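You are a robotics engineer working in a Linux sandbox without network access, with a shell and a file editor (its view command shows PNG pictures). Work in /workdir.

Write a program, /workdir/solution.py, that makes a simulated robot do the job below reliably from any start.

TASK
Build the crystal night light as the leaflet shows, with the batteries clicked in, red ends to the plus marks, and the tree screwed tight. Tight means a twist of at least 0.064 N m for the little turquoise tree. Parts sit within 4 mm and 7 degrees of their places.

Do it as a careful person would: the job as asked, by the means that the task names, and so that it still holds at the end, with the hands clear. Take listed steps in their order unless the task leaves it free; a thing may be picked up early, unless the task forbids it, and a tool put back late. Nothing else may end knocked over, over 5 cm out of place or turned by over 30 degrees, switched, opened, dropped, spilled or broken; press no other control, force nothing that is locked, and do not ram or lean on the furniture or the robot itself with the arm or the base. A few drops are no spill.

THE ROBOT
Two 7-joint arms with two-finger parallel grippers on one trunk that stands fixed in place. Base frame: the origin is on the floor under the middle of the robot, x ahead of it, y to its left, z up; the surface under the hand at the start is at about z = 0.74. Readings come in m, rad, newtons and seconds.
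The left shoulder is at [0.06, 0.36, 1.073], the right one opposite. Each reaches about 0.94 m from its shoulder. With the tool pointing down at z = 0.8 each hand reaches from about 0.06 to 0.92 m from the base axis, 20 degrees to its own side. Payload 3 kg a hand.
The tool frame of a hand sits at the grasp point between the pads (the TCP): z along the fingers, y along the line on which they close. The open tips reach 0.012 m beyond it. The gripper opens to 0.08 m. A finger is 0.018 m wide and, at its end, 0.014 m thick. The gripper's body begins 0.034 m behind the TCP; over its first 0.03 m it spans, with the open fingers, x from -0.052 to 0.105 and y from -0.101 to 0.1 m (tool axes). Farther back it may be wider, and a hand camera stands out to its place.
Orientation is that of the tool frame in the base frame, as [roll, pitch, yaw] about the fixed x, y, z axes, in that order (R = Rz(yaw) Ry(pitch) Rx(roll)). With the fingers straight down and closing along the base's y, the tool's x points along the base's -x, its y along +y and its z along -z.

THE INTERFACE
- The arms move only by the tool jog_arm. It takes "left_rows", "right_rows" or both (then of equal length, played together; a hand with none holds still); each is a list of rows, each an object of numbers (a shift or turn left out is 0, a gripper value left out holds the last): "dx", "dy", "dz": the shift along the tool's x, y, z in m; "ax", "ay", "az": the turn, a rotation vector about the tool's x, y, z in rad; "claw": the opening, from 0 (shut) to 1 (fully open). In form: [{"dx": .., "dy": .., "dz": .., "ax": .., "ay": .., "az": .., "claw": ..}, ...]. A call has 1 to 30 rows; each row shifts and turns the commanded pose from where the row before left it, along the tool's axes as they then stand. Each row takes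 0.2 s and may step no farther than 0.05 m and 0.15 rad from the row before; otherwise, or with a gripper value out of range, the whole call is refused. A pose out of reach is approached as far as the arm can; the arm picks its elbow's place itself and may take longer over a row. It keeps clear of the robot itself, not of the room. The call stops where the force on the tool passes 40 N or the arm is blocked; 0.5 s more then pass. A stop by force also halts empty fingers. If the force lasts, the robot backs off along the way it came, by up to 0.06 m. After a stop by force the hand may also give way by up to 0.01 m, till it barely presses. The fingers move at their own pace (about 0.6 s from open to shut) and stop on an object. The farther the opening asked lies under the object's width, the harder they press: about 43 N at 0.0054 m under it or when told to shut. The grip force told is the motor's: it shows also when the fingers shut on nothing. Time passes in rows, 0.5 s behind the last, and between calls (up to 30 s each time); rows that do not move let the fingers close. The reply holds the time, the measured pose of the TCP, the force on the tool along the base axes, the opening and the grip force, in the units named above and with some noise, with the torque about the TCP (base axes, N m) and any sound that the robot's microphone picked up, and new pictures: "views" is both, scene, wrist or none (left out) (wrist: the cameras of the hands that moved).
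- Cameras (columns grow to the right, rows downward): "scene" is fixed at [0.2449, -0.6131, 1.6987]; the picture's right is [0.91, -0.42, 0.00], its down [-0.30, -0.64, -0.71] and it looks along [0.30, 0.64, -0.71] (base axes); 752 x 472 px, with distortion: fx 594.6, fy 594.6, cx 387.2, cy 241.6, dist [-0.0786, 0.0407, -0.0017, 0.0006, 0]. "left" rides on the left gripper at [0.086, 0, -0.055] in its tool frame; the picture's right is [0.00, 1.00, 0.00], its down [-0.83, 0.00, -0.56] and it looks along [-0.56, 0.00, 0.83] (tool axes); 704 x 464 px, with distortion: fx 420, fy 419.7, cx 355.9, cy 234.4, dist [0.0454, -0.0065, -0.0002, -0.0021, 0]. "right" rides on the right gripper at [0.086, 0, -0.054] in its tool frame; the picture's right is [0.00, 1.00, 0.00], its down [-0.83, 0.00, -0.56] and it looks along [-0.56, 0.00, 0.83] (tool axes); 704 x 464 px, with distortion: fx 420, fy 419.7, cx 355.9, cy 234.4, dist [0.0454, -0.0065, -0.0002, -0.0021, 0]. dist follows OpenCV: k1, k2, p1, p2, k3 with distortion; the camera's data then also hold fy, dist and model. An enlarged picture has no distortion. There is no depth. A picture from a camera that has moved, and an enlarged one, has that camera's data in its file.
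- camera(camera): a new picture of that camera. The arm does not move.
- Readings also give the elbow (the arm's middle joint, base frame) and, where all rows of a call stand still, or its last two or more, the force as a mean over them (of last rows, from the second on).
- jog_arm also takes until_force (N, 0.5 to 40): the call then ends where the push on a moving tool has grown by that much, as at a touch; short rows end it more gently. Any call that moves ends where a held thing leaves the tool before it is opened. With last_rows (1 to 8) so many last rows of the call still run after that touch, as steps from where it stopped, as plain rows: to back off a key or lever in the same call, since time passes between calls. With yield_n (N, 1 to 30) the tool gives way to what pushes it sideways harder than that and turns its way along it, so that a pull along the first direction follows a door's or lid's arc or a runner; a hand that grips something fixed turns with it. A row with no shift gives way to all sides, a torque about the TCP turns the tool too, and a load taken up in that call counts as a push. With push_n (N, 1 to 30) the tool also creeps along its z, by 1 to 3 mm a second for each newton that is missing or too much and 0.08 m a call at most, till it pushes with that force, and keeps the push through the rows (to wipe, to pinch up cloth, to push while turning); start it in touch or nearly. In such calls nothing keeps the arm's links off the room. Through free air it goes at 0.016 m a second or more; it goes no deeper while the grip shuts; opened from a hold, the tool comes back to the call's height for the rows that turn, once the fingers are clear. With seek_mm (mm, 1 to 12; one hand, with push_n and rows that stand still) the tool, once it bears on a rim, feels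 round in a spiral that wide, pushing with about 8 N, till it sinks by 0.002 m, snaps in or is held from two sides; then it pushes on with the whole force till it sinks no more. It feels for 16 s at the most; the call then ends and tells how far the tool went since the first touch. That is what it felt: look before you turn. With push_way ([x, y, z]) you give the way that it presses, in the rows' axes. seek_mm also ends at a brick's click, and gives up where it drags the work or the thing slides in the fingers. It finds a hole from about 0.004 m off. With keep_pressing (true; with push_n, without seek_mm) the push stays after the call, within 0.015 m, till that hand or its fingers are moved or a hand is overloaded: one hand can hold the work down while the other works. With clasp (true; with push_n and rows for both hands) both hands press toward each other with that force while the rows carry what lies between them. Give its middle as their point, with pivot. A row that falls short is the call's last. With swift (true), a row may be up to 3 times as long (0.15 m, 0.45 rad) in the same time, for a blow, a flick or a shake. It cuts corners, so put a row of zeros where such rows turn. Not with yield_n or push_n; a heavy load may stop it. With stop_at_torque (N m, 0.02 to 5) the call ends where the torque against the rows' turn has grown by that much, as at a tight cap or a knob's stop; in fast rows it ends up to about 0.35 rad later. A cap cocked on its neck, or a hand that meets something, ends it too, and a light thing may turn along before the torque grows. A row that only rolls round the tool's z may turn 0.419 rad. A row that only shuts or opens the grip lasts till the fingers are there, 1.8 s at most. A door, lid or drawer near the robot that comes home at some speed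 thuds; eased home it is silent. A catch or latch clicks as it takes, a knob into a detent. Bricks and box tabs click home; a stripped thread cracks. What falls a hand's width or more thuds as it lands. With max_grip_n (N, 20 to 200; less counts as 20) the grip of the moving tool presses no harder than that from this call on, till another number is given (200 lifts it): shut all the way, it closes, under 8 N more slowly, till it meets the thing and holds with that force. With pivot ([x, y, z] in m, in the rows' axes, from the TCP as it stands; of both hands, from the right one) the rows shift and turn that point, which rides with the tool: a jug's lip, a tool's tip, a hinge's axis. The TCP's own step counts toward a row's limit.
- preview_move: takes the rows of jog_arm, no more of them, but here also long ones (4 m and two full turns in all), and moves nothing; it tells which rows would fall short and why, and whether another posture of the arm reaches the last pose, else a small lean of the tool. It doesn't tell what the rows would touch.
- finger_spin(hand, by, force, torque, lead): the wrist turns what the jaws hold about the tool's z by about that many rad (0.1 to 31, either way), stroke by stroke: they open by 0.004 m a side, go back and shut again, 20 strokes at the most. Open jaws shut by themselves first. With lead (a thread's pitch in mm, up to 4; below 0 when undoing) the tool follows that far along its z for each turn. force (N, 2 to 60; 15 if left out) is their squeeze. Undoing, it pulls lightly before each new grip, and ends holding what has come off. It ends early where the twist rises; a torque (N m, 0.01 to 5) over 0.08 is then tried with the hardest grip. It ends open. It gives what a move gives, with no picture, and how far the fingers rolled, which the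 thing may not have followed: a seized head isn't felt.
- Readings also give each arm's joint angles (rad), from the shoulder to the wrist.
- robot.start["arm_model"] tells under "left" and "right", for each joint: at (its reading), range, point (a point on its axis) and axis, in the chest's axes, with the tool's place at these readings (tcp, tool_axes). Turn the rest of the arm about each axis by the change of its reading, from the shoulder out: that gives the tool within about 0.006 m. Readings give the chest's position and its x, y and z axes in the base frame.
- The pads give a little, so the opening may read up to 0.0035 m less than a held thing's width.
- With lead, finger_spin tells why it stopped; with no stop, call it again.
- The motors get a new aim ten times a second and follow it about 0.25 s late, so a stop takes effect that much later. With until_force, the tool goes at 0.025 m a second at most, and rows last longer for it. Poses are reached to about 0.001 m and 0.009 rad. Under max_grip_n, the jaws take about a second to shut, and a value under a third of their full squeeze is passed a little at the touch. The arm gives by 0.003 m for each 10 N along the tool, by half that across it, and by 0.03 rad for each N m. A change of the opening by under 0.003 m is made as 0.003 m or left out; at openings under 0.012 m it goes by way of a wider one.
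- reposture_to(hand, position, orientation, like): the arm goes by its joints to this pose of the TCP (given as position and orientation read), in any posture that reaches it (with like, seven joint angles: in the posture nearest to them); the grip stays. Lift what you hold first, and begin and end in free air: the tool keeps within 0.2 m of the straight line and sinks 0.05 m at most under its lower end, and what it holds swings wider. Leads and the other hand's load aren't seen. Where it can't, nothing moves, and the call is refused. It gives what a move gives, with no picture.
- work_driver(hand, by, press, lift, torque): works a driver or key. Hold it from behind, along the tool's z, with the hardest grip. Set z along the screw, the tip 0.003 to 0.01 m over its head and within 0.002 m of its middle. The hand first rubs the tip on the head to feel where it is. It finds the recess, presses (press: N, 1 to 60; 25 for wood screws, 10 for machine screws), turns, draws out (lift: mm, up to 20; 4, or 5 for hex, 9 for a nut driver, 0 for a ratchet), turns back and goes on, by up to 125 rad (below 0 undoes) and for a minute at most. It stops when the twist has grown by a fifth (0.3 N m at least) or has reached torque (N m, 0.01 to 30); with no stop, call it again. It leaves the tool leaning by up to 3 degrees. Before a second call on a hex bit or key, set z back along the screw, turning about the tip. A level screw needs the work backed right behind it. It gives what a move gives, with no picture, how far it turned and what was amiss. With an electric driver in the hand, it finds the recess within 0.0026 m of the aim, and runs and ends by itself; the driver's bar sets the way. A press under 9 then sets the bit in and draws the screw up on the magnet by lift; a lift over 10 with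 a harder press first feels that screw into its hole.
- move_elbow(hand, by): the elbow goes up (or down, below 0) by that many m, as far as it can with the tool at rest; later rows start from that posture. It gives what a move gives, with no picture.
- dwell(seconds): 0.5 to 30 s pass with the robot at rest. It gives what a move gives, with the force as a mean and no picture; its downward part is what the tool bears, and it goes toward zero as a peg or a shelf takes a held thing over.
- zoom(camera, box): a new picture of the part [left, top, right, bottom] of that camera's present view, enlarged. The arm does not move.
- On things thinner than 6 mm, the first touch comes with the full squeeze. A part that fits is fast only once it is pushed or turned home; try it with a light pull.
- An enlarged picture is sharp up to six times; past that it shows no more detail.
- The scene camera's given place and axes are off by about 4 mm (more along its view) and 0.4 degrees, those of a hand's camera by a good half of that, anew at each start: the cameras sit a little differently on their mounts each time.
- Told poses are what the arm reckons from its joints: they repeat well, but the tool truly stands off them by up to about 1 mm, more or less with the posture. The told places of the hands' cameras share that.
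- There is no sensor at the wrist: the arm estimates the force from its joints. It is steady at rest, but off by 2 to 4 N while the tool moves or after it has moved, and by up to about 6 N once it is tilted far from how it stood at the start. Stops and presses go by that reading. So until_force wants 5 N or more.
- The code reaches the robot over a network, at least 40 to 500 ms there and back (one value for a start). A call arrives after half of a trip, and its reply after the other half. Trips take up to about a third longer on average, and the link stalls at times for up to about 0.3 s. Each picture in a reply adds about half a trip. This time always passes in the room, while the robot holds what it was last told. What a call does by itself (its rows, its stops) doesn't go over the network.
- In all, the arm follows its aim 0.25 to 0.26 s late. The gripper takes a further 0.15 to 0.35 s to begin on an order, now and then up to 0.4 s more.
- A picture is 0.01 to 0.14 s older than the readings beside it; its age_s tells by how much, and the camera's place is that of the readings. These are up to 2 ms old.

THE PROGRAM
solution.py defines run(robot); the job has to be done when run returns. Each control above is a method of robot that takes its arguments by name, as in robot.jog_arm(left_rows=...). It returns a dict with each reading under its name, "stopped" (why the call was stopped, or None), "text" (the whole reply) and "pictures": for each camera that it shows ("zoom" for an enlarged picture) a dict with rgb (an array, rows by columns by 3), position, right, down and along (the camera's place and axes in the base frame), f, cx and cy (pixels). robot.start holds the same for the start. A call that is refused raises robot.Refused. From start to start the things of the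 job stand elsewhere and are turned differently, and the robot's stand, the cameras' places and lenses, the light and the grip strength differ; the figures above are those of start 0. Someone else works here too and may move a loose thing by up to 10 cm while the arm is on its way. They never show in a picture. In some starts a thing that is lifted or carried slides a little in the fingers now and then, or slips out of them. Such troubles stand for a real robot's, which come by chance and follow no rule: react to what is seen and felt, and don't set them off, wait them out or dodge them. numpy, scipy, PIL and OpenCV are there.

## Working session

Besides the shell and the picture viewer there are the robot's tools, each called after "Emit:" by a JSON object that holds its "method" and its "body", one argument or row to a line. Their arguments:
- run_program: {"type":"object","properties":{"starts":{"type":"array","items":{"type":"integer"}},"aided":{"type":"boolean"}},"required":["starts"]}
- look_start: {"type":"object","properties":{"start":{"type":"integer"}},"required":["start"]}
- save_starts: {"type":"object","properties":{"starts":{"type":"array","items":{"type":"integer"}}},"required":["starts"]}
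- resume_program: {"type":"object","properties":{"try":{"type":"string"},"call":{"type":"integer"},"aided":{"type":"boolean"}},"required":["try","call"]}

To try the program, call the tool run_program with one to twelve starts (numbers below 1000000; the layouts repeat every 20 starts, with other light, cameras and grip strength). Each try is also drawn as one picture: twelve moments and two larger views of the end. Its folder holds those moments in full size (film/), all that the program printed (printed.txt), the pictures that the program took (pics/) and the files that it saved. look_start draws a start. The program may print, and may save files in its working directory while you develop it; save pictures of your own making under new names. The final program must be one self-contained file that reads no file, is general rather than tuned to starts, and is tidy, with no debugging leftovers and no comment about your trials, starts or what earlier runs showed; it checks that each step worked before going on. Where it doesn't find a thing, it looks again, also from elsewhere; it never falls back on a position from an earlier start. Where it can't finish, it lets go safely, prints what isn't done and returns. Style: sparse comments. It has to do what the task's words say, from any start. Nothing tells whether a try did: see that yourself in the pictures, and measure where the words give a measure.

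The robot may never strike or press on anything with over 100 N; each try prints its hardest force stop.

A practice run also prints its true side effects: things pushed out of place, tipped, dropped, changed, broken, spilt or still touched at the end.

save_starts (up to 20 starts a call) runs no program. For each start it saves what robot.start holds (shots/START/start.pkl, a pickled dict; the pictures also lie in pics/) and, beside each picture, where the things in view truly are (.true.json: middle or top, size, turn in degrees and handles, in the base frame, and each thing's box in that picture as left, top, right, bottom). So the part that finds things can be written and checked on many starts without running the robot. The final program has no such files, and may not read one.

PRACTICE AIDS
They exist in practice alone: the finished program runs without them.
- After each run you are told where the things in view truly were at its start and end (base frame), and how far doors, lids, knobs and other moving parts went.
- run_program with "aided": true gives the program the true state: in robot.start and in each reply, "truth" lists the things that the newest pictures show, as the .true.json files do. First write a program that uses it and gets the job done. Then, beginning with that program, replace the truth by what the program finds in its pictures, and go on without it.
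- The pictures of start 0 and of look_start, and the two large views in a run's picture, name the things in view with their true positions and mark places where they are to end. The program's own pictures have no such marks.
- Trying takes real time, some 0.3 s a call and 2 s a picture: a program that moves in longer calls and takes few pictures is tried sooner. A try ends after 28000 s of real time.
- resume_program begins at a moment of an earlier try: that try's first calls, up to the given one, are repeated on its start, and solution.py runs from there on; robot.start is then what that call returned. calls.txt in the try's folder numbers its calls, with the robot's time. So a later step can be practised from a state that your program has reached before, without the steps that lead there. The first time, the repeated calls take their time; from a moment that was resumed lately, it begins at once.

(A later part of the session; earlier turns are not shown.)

View /workdir/tmp/sc1.jpg

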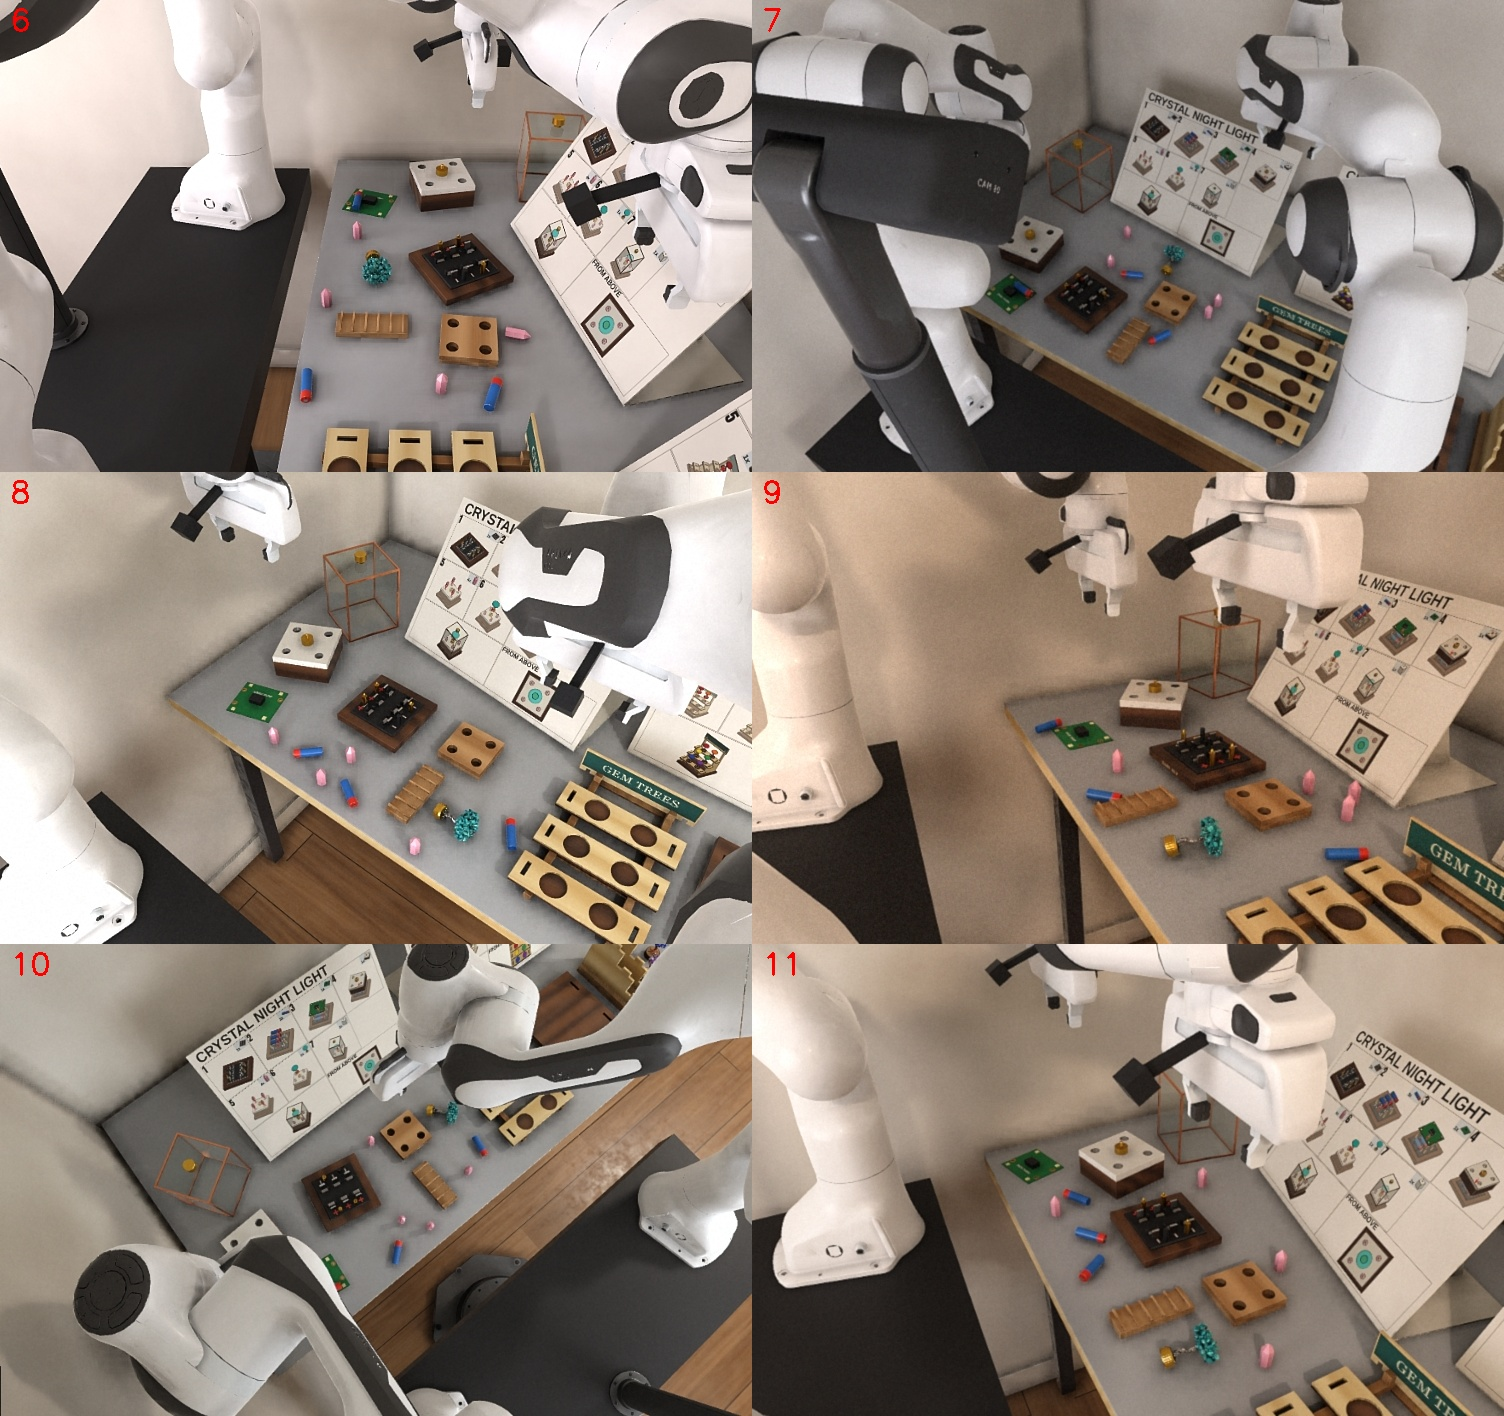

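View /workdir/tmp/sc2.jpg

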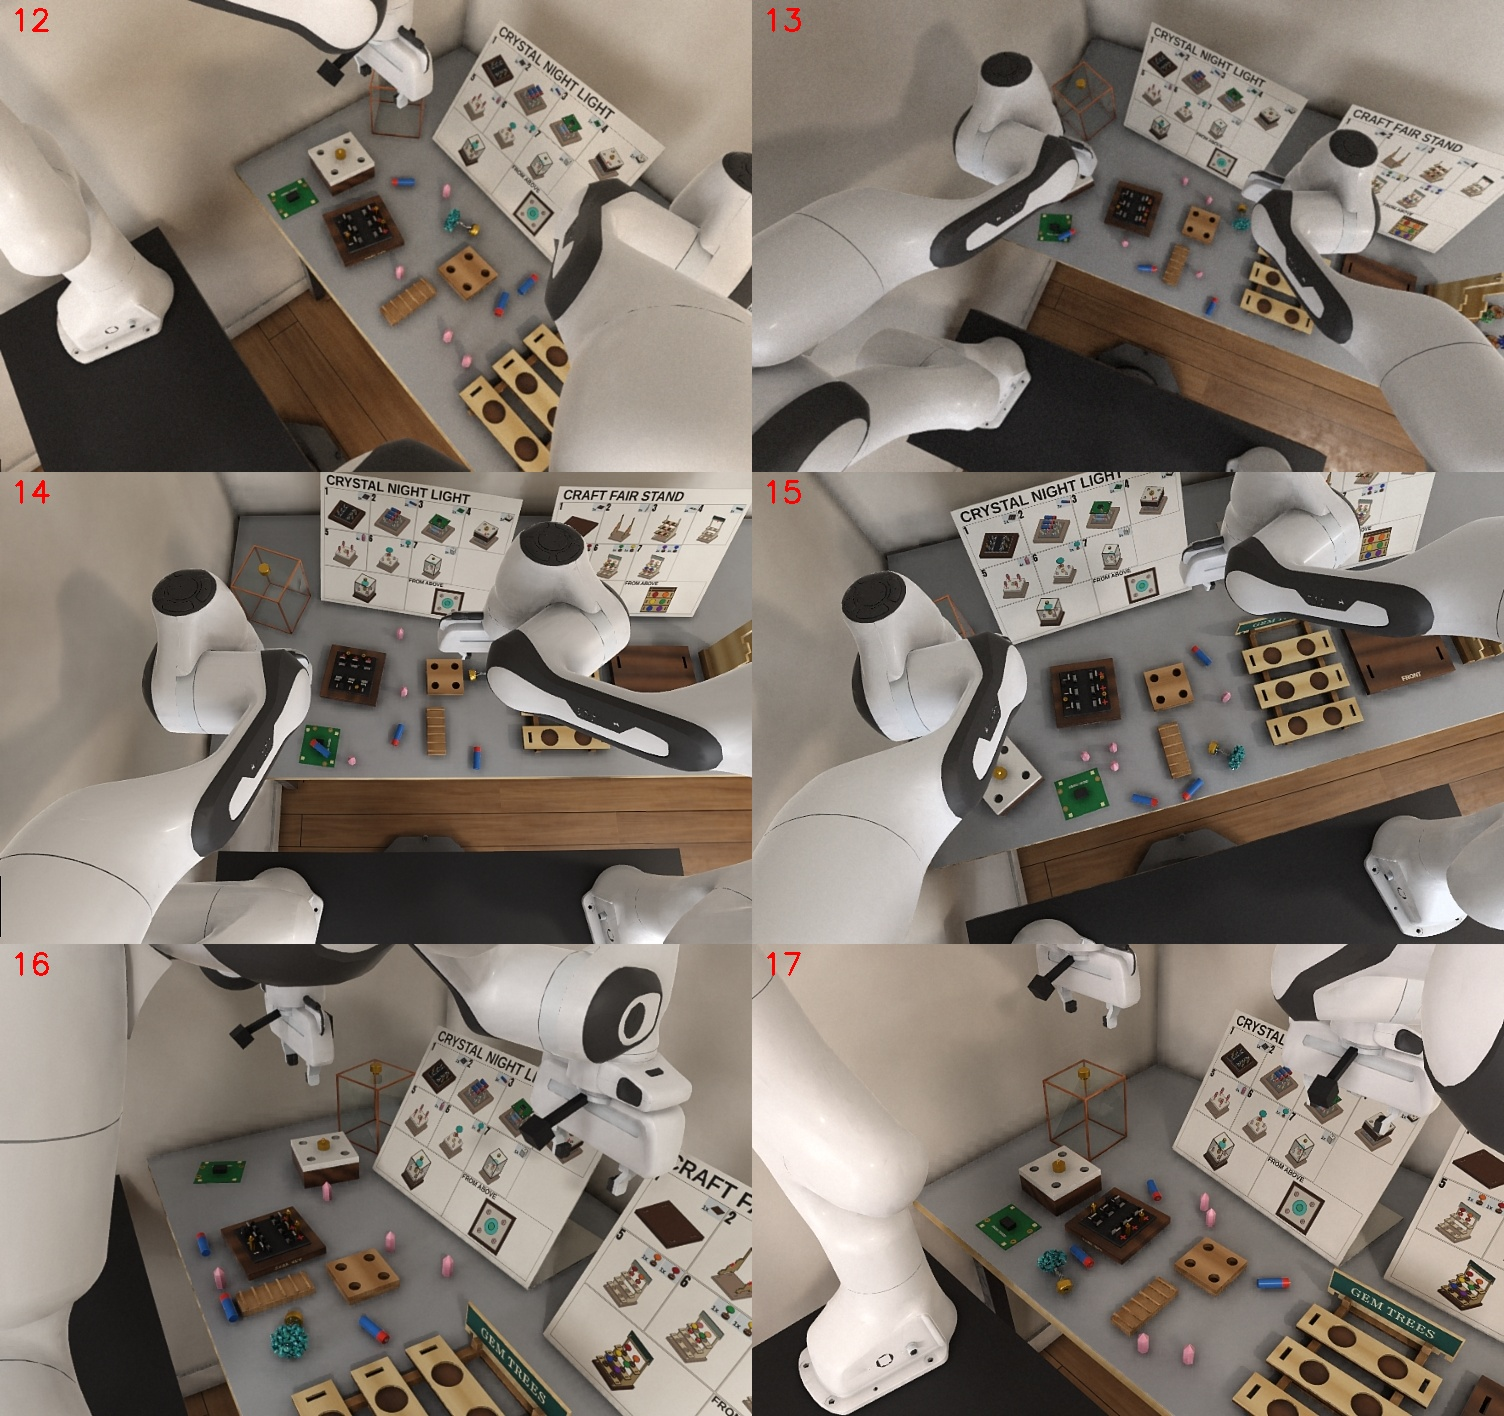

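```bash
cd /workdir; mkdir -p src; cat > src/explore_lib.py <<'E'
import numpy as np, cv2, pickle
from scipy.spatial.transform import Rotation as Rot

def Rz(a): return Rot.from_euler('z', a).as_matrix()
def Ry(a): return Rot.from_euler('y', a).as_matrix()
def Rx(a): return Rot.from_euler('x', a).as_matrix()
DOWN = np.diag([-1., 1., -1.])
def down(yaw): return Rz(yaw) @ DOWN

class Arm:
    def __init__(s, robot, side):
        s.robot, s.side = robot, side
        s.take(robot.start); s.sync()
    def take(s, r):
        s.r = r
        s.p = np.array(r[s.side + '_position'])
        s.R = Rot.from_euler('xyz', r[s.side + '_orientation']).as_matrix()
        s.f = np.array(r[s.side + '_ft_force']); s.w = r[s.side + '_width']
        s.q = np.array(r[s.side + '_joint angles'])
        return r
    def sync(s): s.cp, s.cR = s.p.copy(), s.R.copy()
    def rows(s, p, R, step=0.045, turn=0.14, claw=None):
        p = np.array(p, float)
        rv = Rot.from_matrix(s.cR.T @ R).as_rotvec()
        n = int(max(1, np.ceil(np.linalg.norm(p - s.cp) / step), np.ceil(np.linalg.norm(rv) / turn)))
        out = []; d = (p - s.cp) / n; cR = s.cR
        for i in range(n):
            t = cR.T @ d; a = rv / n
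            row = dict(dx=t[0], dy=t[1], dz=t[2], ax=a[0], ay=a[1], az=a[2])
            if claw is not None: row['claw'] = claw
            out.append({k: float(v) for k, v in row.items()})
            cR = cR @ Rot.from_rotvec(a).as_matrix()
        s.cp, s.cR = p, R
        return out
    def jog(s, rows, **kw):
        for i in range(0, len(rows), 30):
            r = s.take(s.robot.jog_arm(**{s.side + '_rows': rows[i:i + 30]}, **kw))
            if r['stopped']:
                print('stopped', r['stopped']); s.sync(); break
        return r
    def go(s, p, R=None, step=0.045, turn=0.14, claw=None, **kw):
        R = s.cR if R is None else R
        r = s.jog(s.rows(p, R, step, turn, claw), **kw)
        print(s.side, 'go', np.round(p, 4), 'err mm', np.round((s.p - p) * 1000, 1), 'rot', np.round(Rot.from_matrix(s.R @ R.T).as_rotvec(), 4), 'f', s.f, 'w', s.w, 't', r['time_s'])
        return r
    def look_at(s, target, dist, yaw=0., pitch=0.):
        # pitch: the camera's lean from straight down
        R = Rz(yaw) @ Ry(np.radians(34.2) - pitch) @ DOWN
        along = R @ np.array([-0.563, 0, 0.826])
        p = np.array(target) - dist * along - R @ np.array([0.086, 0, -0.055])
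        return p, R
E
cat > src/e1.py <<'E'
def run(robot):
    T = robot.start['truth']
    print(T if not isinstance(T, list) else T[0])
    things = T['things'] if isinstance(T, dict) else T
    L = Arm(robot, 'left'); Rr = Arm(robot, 'right')
    Rr.go([0.45, -0.4, 1.1])
    pics = {}
    def get(n): return [t for t in things if n in t['name']]
    # leaflet
    p, R = L.look_at([0.78, 0.08, 0.89], 0.36, 0, np.radians(60))
    print(p)
    L.go(p, R)
    pics['leaf'] = robot.camera(camera='left')['pictures']['left']
    for j, b in enumerate([[60, 30, 360, 230], [340, 30, 640, 230], [60, 170, 360, 370], [340, 170, 640, 370]]):
        r = robot.zoom(camera='left', box=b)
        print(r['text'])
        pics['leaf%d' % j] = r['pictures']['zoom']
    L.go([0.45, 0.2, 1.0], down(0))
    for n in ['base', 'board', 'cover', 'tree']:
        c = np.array(get(n)[0]['centre'])
        p, R = L.look_at(c, 0.24, 0, 0)
        L.go(p, R)
        pics[n + 'v'] = robot.camera(camera='left')['pictures']['left']
        pics[n + 'vz'] = robot.zoom(camera='left', box=[176, 114, 536, 354])['pictures']['zoom']
        p, R = L.look_at(c, 0.25, 0, np.radians(34.2))
        L.go(p, R)
        pics[n + 'oz'] = robot.zoom(camera='left', box=[176, 114, 536, 354])['pictures']['zoom']
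    pickle.dump(pics, open('pics.pkl', 'wb'))
E
cat src/explore_lib.py src/e1.py > solution.py
```

```text
(no output)
```

Emit:
{"method": "run_program", "body": {
  "starts": [4],
  "aided": true
}}

```text
start 4: the program ran to its end; ended at 25 s after 28 calls; force stops 2, the hardest at 121 N; side effects: none; picture: runs/002_start4/film.png
truly, at the start (base frame, m): weighted lamp base middle [0.439, 0.157, 0.764], turned -103.0 degrees; green lamp board middle [0.415, 0.458, 0.746], turned 80.0 degrees; lamp cover middle [0.606, 0.41, 0.775], turned -125.0 degrees; rose quartz crystal middle [0.383, 0.266, 0.759], turned 158.0 degrees; rose quartz crystal middle [0.607, -0.031, 0.759], turned 101.0 degrees; rose quartz crystal middle [0.481, 0.262, 0.759], turned -150.0 degrees; rose quartz crystal middle [0.572, -0.103, 0.759], turned 137.0 degrees; clear case middle [0.789, 0.385, 0.822], turned 40.0 degrees; blue battery middle [0.384, 0.336, 0.747], turned -121.0 degrees; blue battery middle [0.587, 0.103, 0.747], turned 65.0 degrees; blue battery middle [0.573, 0.16, 0.747], turned 175.0 degrees; little turquoise tree middle [0.462, -0.087, 0.761], turned 12.0 degrees; green sign middle [0.581, -0.265, 0.779], turned -90.0 degrees; leaflet middle [0.747, 0.063, 0.873], turned -93.0 degrees; crystal block middle [0.506, 0.0, 0.748], turned -90.0 degrees; stand shelf middle [0.512, -0.265, 0.758], turned -90.0 degrees
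truly, at the end (base frame, m): weighted lamp base middle [0.439, 0.157, 0.764], turned -103.0 degrees; green lamp board middle [0.415, 0.458, 0.746], turned 80.0 degrees; lamp cover middle [0.606, 0.41, 0.775], turned -125.0 degrees; rose quartz crystal middle [0.607, -0.031, 0.759], turned 101.0 degrees; rose quartz crystal middle [0.572, -0.103, 0.759], turned 137.0 degrees; clear case middle [0.789, 0.385, 0.822], turned 40.0 degrees; blue battery middle [0.587, 0.103, 0.747], turned 65.0 degrees; blue battery middle [0.573, 0.16, 0.747], turned 175.0 degrees; little turquoise tree middle [0.462, -0.087, 0.761], turned 12.0 degrees; battery rest middle [0.376, 0.025, 0.748], turned -90.0 degrees; crystal block middle [0.506, 0.0, 0.748], turned -90.0 degrees; stand shelf middle [0.434, -0.265, 0.758], turned -90.0 degrees; stand shelf middle [0.356, -0.265, 0.758], turned -90.0 degrees; shelf rest middle [0.461, -0.265, 0.754], turned -90.0 degrees; stand shelf middle [0.512, -0.265, 0.758], turned -90.0 degrees; green sign middle [0.581, -0.265, 0.779], turned -90.0 degrees
{'name': 'weighted lamp base', 'centre': [0.439, 0.157, 0.764], 'size': [0.132, 0.132, 0.048], 'yaw': -103.0, 'tilt': 0, 'foot_top_z': [0.74, 0.788]}
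right go [ 0.45 -0.4   1.1 ] err mm [ 0.  -0.6 -0.2] rot [ 0.002 -0.     0.   ] f [-1.7  0.8 -0.9] w 0.0801 t 2.3
[0.5694682  0.08       1.05741849]
left go [0.5695 0.08   1.0574] err mm [-0.3  0.1 -0.3] rot [-0.0032 -0.0017 -0.0052] f [-0.1 -1.9  0.7] w 0.0801 t 5.2
2.33 times; it has an f, cx and cy of its own
2.33 times; it has an f, cx and cy of its own
2.31 times; it has an f, cx and cy of its own
2.31 times; it has an f, cx and cy of its own
left go [0.45 0.2  1.  ] err mm [ 0.3 -0.4 -0.1] rot [0.0006 0.     0.0016] f [-1.7 -0.5 -0.5] w 0.0801 t 7.9
left go [0.4789 0.157  0.9101] err mm [-0.2 -0.1  0. ] rot [ 0.0046  0.0051 -0.0016] f [-0.9 -0.3 -0.3] w 0.0801 t 9.4
left go [0.3842 0.157  0.9155] err mm [ 0.4 -0.7  0.7] rot [-0.0016 -0.003  -0.0036] f [-0.2 -0.4  0.4] w 0.0801 t 11.2
stopped stopped in row 7 (left hand): the force on the tool passed its limit at 121 N (the readings are from after the stop); the commanded pose is now the measured one
left go [0.4549 0.458  0.8921] err mm [-1.4 -8.4  0.3] rot [-0.003  -0.0159  0.0004] f [-1.2 -1.6  0.5] w 0.0801 t 13.6
stopped stopped in row 4 (left hand): the force on the tool passed its limit at 40 N (the readings are from after the stop); the commanded pose is now the measured one
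left go [0.3602 0.458  0.8975] err mm [49.4 -7.7 -1.6] rot [ 0.0123  0.3089 -0.0257] f [-0.6 -2.5  0.3] w 0.0801 t 15.1
left go [0.6459 0.41   0.9211] err mm [-0.4  1.9  0.3] rot [-0.0088  0.0001  0.0024] f [-1.2  0.  -0.5] w 0.0801 t 17.8
left go [0.5512 0.41   0.9265] err mm [0.3 1.3 0.5] rot [-0.0086 -0.      0.0056] f [-0.3 -0.7 -0.1] w 0.0801 t 20.3
left go [ 0.5019 -0.087   0.9071] err mm [1.8 1.6 3.4] rot [-0.003   0.0011  0.0026] f [-0.4  0.4  0.6] w 0.0801 t 23.4
left go [ 0.4072 -0.087   0.9125] err mm [2.  0.9 3.2] rot [-0.0076 -0.      0.0076] f [-1.4 -0.8  1. ] w 0.0801 t 25.3
```

View /workdir/runs/002_start4/film.png

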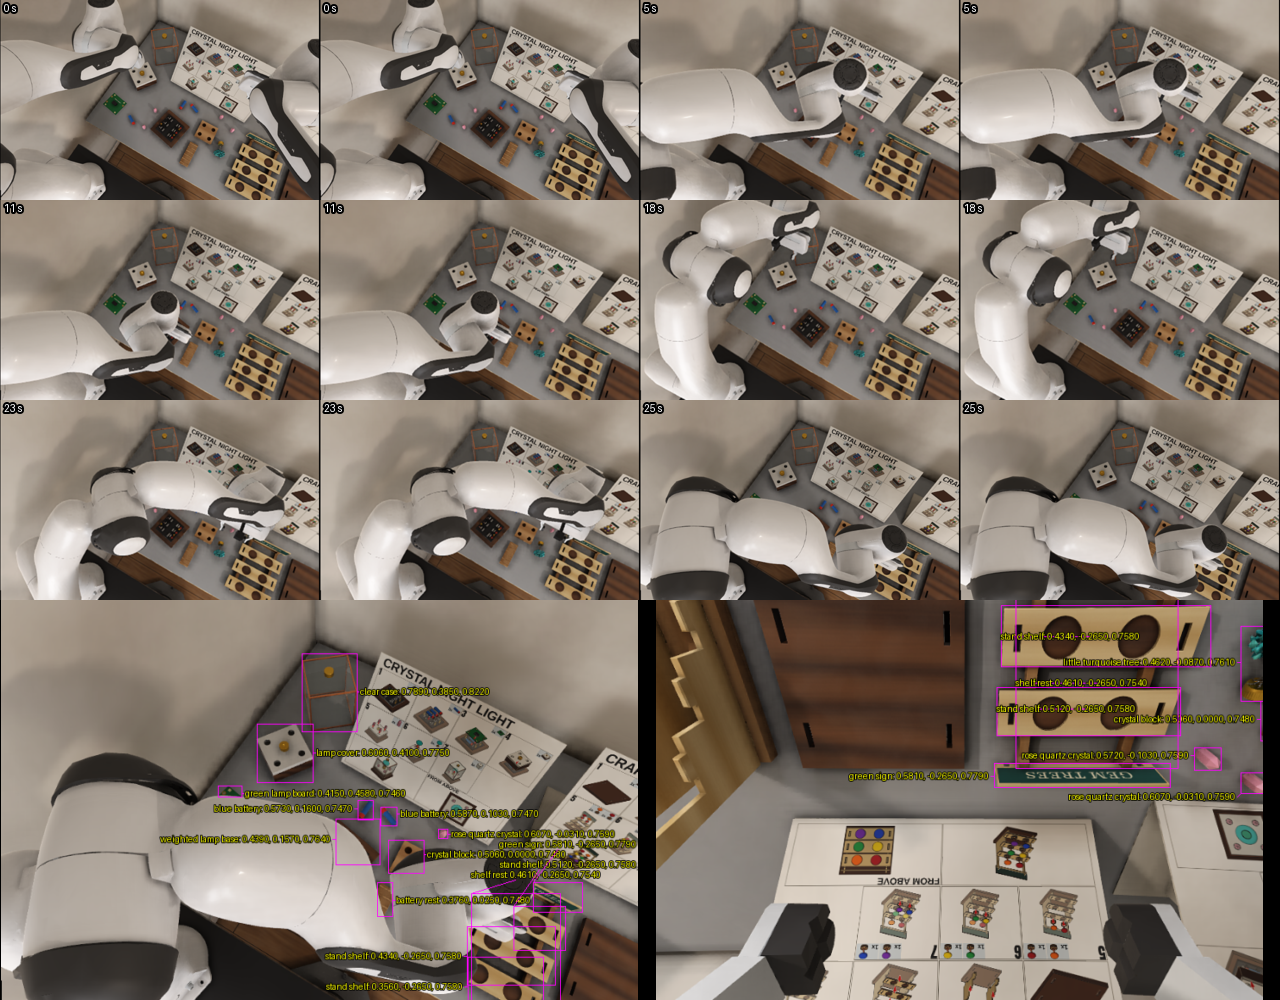

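```bash
cd /workdir; ls -R runs/002_start4 | head -80; cat runs/002_start4/calls.txt | cut -c1-200 | head -40
```

```text
runs/002_start4:
calls.txt
film
film.png
pics
pics.pkl
printed.txt
solution.py

runs/002_start4/film:
00_0s.png
01_0s.png
02_5s.png
03_5s.png
04_11s.png
05_11s.png
06_18s.png
07_18s.png
08_23s.png
09_23s.png
10_25s.png
11_25s.png

runs/002_start4/pics:
000_left.json
000_left.png
000_right.json
000_right.png
000_scene.json
000_scene.png
004_left.json
004_left.png
005_zoom.json
005_zoom.png
006_zoom.json
006_zoom.png
007_zoom.json
007_zoom.png
008_zoom.json
008_zoom.png
011_left.json
011_left.png
012_zoom.json
012_zoom.png
015_zoom.json
015_zoom.png
017_left.json
017_left.png
018_zoom.json
018_zoom.png
020_zoom.json
020_zoom.png
023_left.json
023_left.png
024_zoom.json
024_zoom.png
026_zoom.json
026_zoom.png
029_left.json
029_left.png
030_zoom.json
030_zoom.png
032_zoom.json
032_zoom.png
1 2.3 s jog_arm
2 5.2 s jog_arm
3 5.3 s camera
4 5.4 s zoom
5 5.5 s zoom
6 5.6 s zoom
7 5.7 s zoom
8 7.9 s jog_arm
9 9.4 s jog_arm
10 9.5 s camera
11 9.6 s zoom
12 11.2 s jog_arm
13 11.3 s zoom
14 13.6 s jog_arm
15 13.6 s camera
16 13.7 s zoom
17 15.1 s jog_arm
18 15.2 s zoom
19 17.8 s jog_arm
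20 17.9 s camera
21 18.0 s zoom
22 20.3 s jog_arm
23 20.4 s zoom
24 23.4 s jog_arm
25 23.5 s camera
26 23.6 s zoom
27 25.3 s jog_arm
28 25.3 s zoom
```

View /workdir/runs/002_start4/pics/004_left.png

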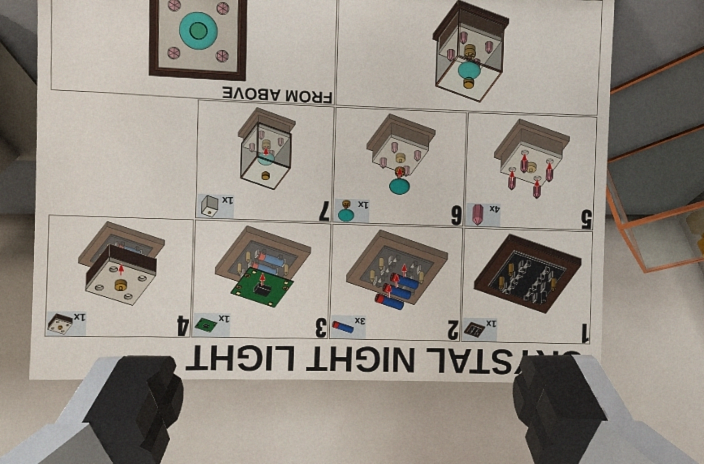

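```bash
cd /workdir; cat > mont.py <<'E'
import cv2, sys, numpy as np
def mont(ims, cols, out, scale=1.0, labels=None):
    ims=[cv2.imread(i) if isinstance(i,str) else i for i in ims]
    ims=[cv2.cvtColor(i,cv2.COLOR_GRAY2BGR) if i.ndim==2 else i for i in ims]
    if scale!=1: ims=[cv2.resize(i,None,fx=scale,fy=scale,interpolation=cv2.INTER_AREA if scale<1 else cv2.INTER_CUBIC) for i in ims]
    h=max(i.shape[0] for i in ims); w=max(i.shape[1] for i in ims)
    rows=(len(ims)+cols-1)//cols
    M=np.zeros((rows*h,cols*w,3),np.uint8)
    for k,i in enumerate(ims):
        y,x=k//cols*h,k%cols*w
        M[y:y+i.shape[0],x:x+i.shape[1]]=i
        if labels: cv2.putText(M,str(labels[k]),(x+4,y+16),0,0.5,(0,255,255),1)
    cv2.imwrite(out,M,[cv2.IMWRITE_JPEG_QUALITY,92] if out.endswith('jpg') else [])
if __name__=='__main__':
    mont(sys.argv[4:],int(sys.argv[2]),sys.argv[1],float(sys.argv[3]),[a.split('/')[-1][:-4] for a in sys.argv[4:]])
E
cd runs/002_start4/pics; python3 /workdir/mont.py /workdir/tmp/a.jpg 2 1 00[5-8]_zoom.png;  python3 /workdir/mont.py /workdir/tmp/b.jpg 2 1 01[258]_zoom.png 02[046]_zoom.png 03*_zoom.png; cat 005_zoom.json
```

```text
{"position": [0.4677, 0.0811, 1.0683], "right": [0.0049, 1.0, -0.0021], "down": [0.4989, -0.0007, 0.8666], "along": [0.8666, -0.0053, -0.4989], "f": 976.9, "cx": 682.9, "cy": 470.7, "age_s": 0.025}
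```

View /workdir/tmp/b.jpg

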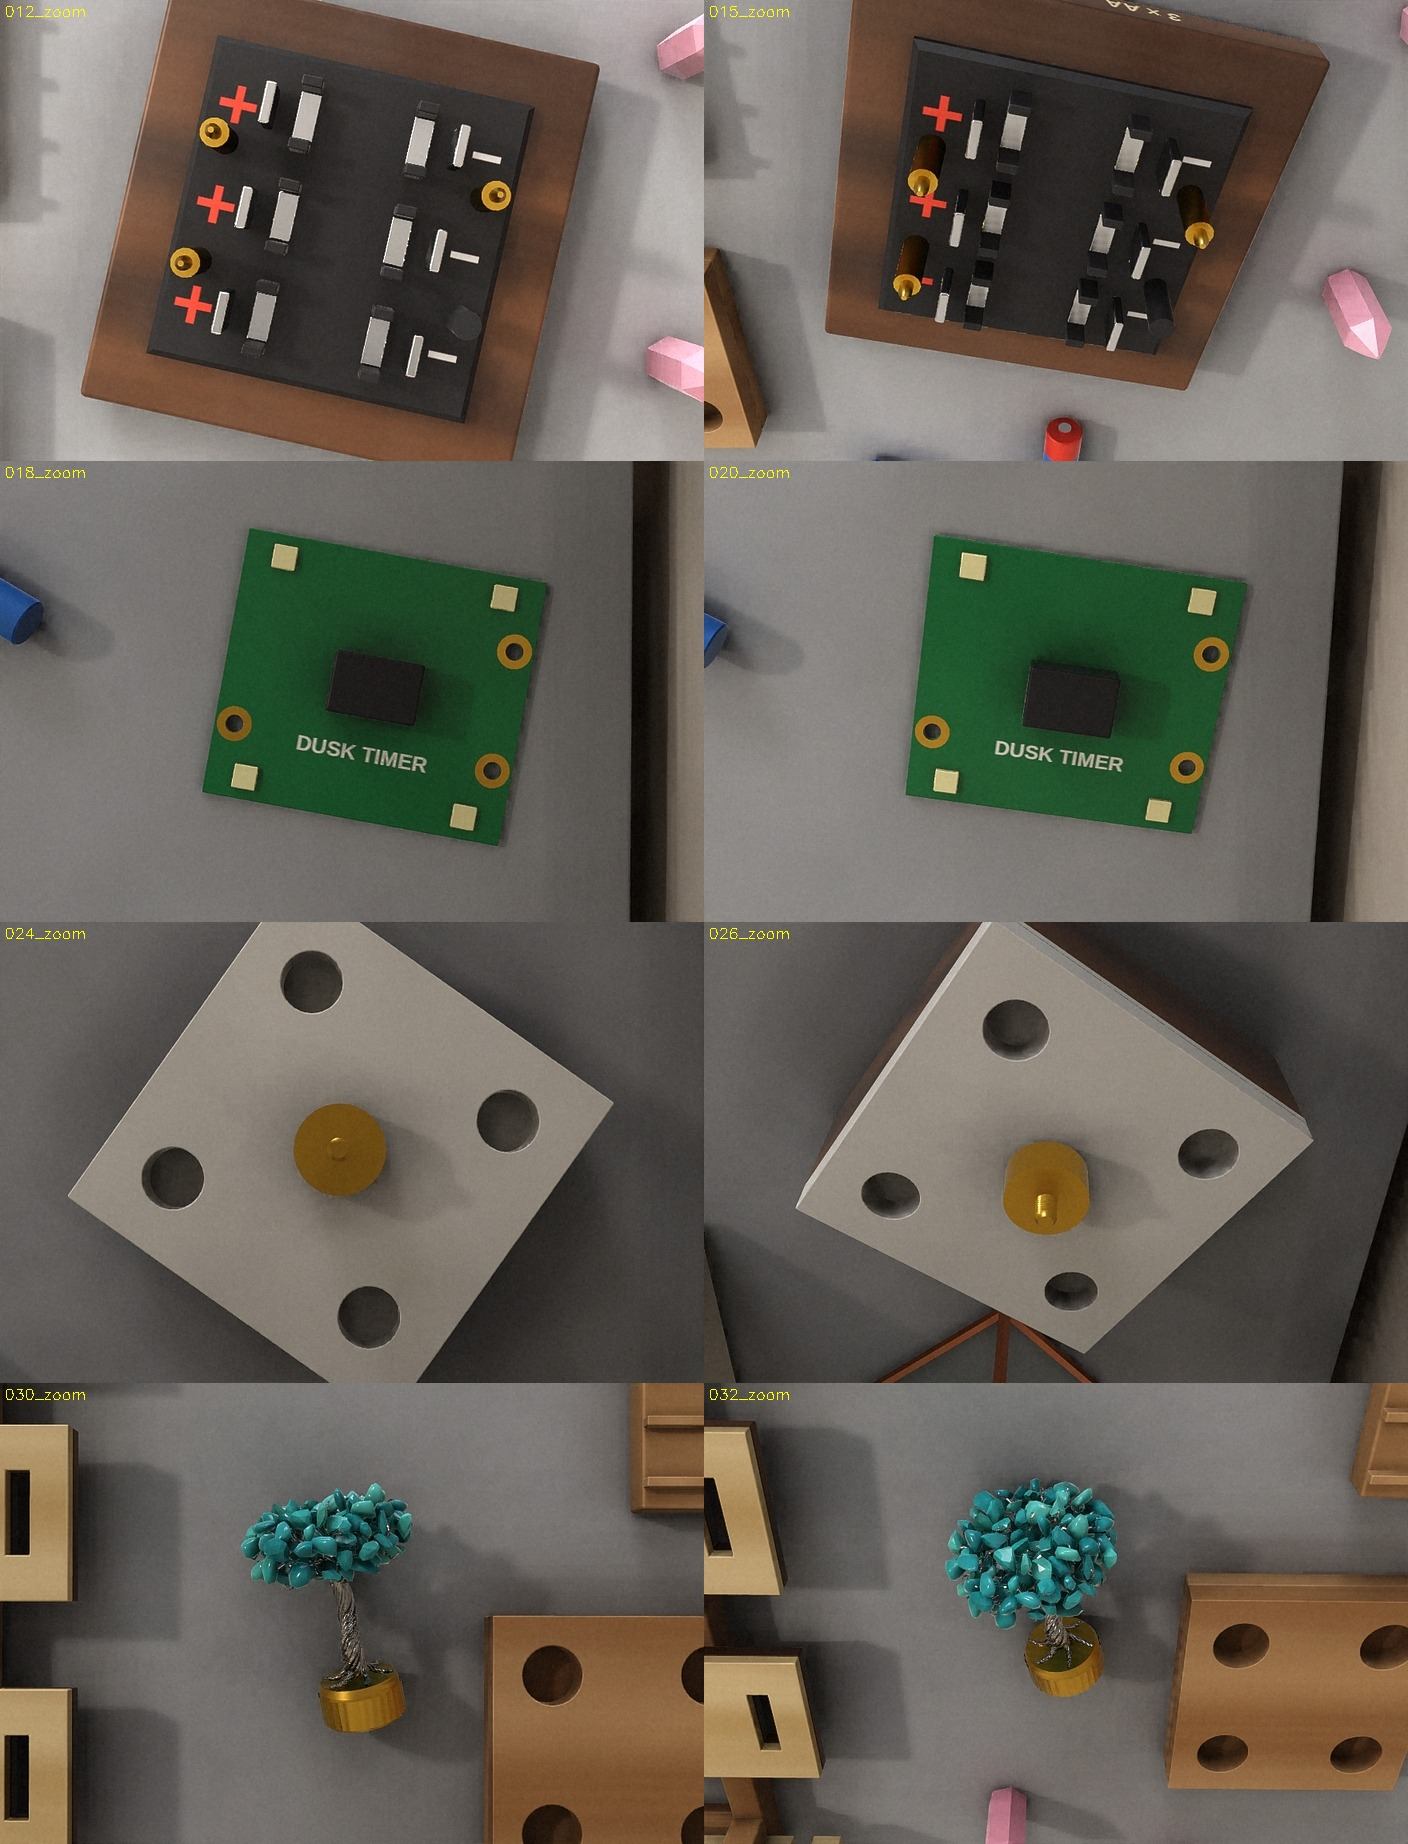

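```bash
cd /workdir; python3 -c "
import cv2
im=cv2.imread('tmp/a.jpg'); cv2.imwrite('tmp/a.jpg',im[::-1,::-1])
"
```

```text
(no output)
```

View /workdir/tmp/a.jpg

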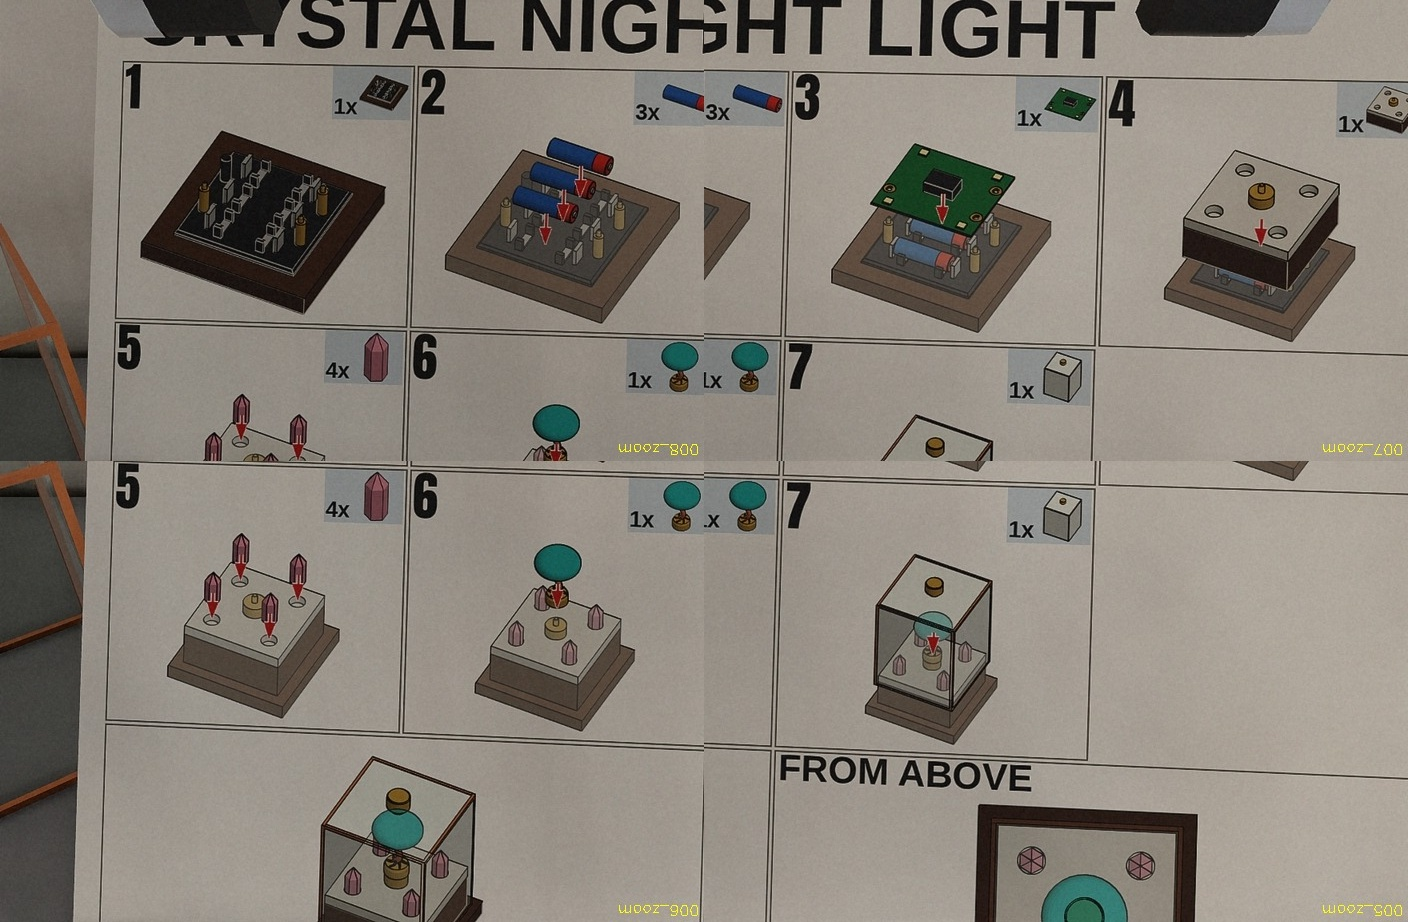

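Emit:
{"method": "look_start", "body": {
  "start": 19
}}

```text
time_s: 0.0
left_position: [0.577, 0.3842, 1.0559]
left_orientation: [3.141, 0.0, 3.142]
left_ft_force: [0.0, 0.0, 0.0]
left_wrist_torque: [0.0, 0.0, 0.0]
left_width: 0.08
left_grip_force: 0.0
left_joint angles: [-0.045, -0.072, -0.002, 2.196, 0.0, 1.019, -0.045]
left_elbow: [0.1189, 0.3629, 1.3941]
right_position: [0.4787, -0.0786, 1.0601]
right_orientation: [-3.141, 0.0, -3.141]
right_ft_force: [0.0, 0.0, 0.0]
right_wrist_torque: [0.0, 0.0, 0.0]
right_width: 0.08
right_grip_force: 0.1
right_joint angles: [0.492, -0.115, 0.098, 2.232, 0.014, 1.025, 0.581]
right_elbow: [0.096, -0.3321, 1.396]
chest position: [0.0002, -0.0001, 1.073]
chest axes: [[1.0, 0.0004, 0.0], [-0.0004, 1.0, 0.0], [0.0, 0.0, 1.0]]
pictures: runs/003_start19/pics/000_scene.png, runs/003_start19/pics/000_right.png, runs/003_start19/pics/000_left.png
```

```bash
cd /workdir; python3 mont.py tmp/a.jpg 2 1 runs/003_start19/pics/000_scene.png runs/003_start19/pics/000_right.png runs/003_start19/pics/000_left.png shots/18/pics/000_scene.png
```

```text
(no output)
```

View /workdir/tmp/a.jpg

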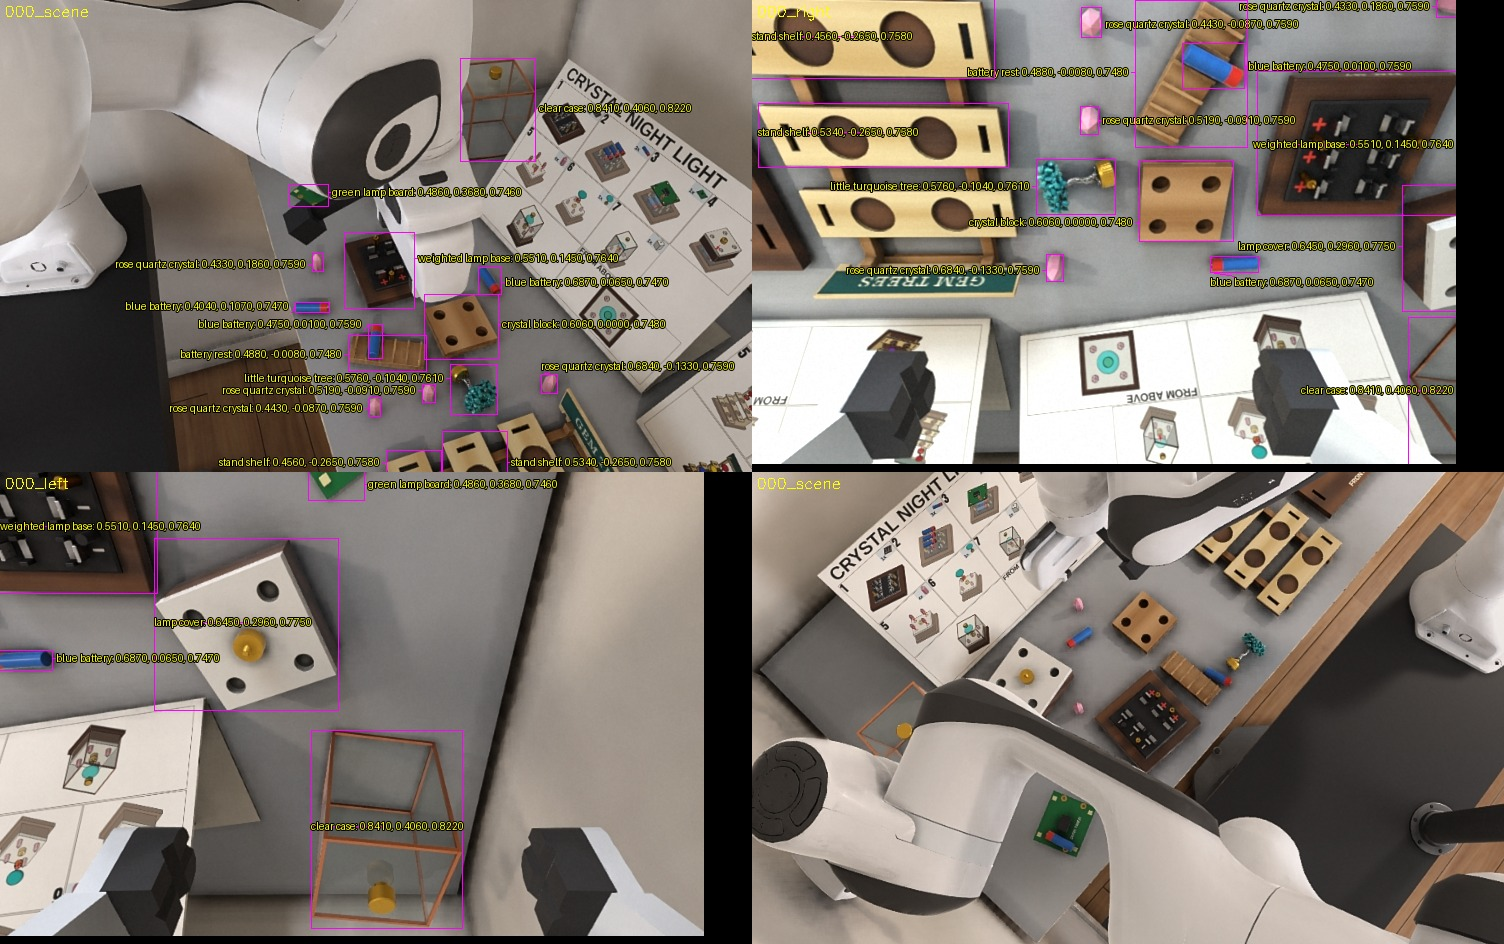

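```bash
cd /workdir
cat > src/e2.py <<'E'
def run(robot):
    things = robot.start['truth']
    L = Arm(robot, 'left'); Rr = Arm(robot, 'right')
    Rr.go([0.40, -0.45, 1.1])
    pics = {}
    def get(n): return [t for t in things if n in t['name']]
    def shot(name, c, dist, yaw, pitch, z=2.0, full=False):
        p, R = L.look_at(c, dist, np.radians(yaw), np.radians(pitch))
        L.go(p, R)
        L.jog([{}, {}])
        print(name, L.q, L.r['left_elbow'])
        w, h = 352 / z, 232 / z
        d = robot.zoom(camera='left', box=[int(356 - w), int(234 - h), int(356 + w), int(234 + h)])['pictures']['zoom']
        d['tp'], d['tR'], d['q'] = L.p, L.R, L.q
        pics[name] = d
        if full:
            d = robot.camera(camera='left')['pictures']['left']
            d['tp'], d['tR'], d['q'] = L.p, L.R, L.q
            pics[name + 'f'] = d
    c = np.array(get('base')[0]['centre'])
    for i, (yaw, pitch) in enumerate([(0, 0), (0, 34), (0, 62), (50, 45), (70, 5), (-50, 45), (-100, 62), (-100, 5), (-140, 40), (-185, 34), (-180, 0)]):
        shot('base%d' % i, c, 0.26, yaw, pitch, 2.2, i in (0, 1))
    L.go([0.5, 0.3, 1.0], down(-np.pi / 2))
    c = np.array(get('board')[0]['centre'])
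    for i, (yaw, pitch) in enumerate([(0, 0), (0, 55), (70, 50)]):
        shot('board%d' % i, c, 0.27, yaw, pitch, 2.8)
    c = np.array(get('cover')[0]['centre']) + [0, 0, 0.01]
    for i, (yaw, pitch) in enumerate([(0, 0), (0, 40), (0, 68), (70, 68)]):
        shot('cover%d' % i, c, 0.27, yaw, pitch, 2.0)
    c = np.array(get('case')[0]['centre'])
    for i, (yaw, pitch, dist) in enumerate([(10, 70, 0.36), (25, 50, 0.36), (10, 20, 0.36)]):
        shot('case%d' % i, c, dist, yaw, pitch, 1.6)
    L.go([0.5, 0.2, 1.0], down(0))
    c = np.array(get('tree')[0]['centre'])
    for i, (yaw, pitch) in enumerate([(0, 0), (-35, 60), (-80, 50)]):
        shot('tree%d' % i, c, 0.27, yaw, pitch, 3.5)
    L.go([0.5, 0.1, 1.0], down(0))
    c = np.array([0.499, 0.082, 0.759])
    for i, (yaw, pitch) in enumerate([(0, 0), (0, 65)]):
        shot('crystal%d' % i, c, 0.25, yaw, pitch, 6)
    c = np.array([0.650, 0.258, 0.747])
    for i, (yaw, pitch) in enumerate([(0, 0), (40, 40)]):
        shot('battery%d' % i, c, 0.27, yaw, pitch, 5)
    pickle.dump(pics, open('pics.pkl', 'wb'))
E
cat src/explore_lib.py src/e2.py > solution.py
```

```text
(no output)
```

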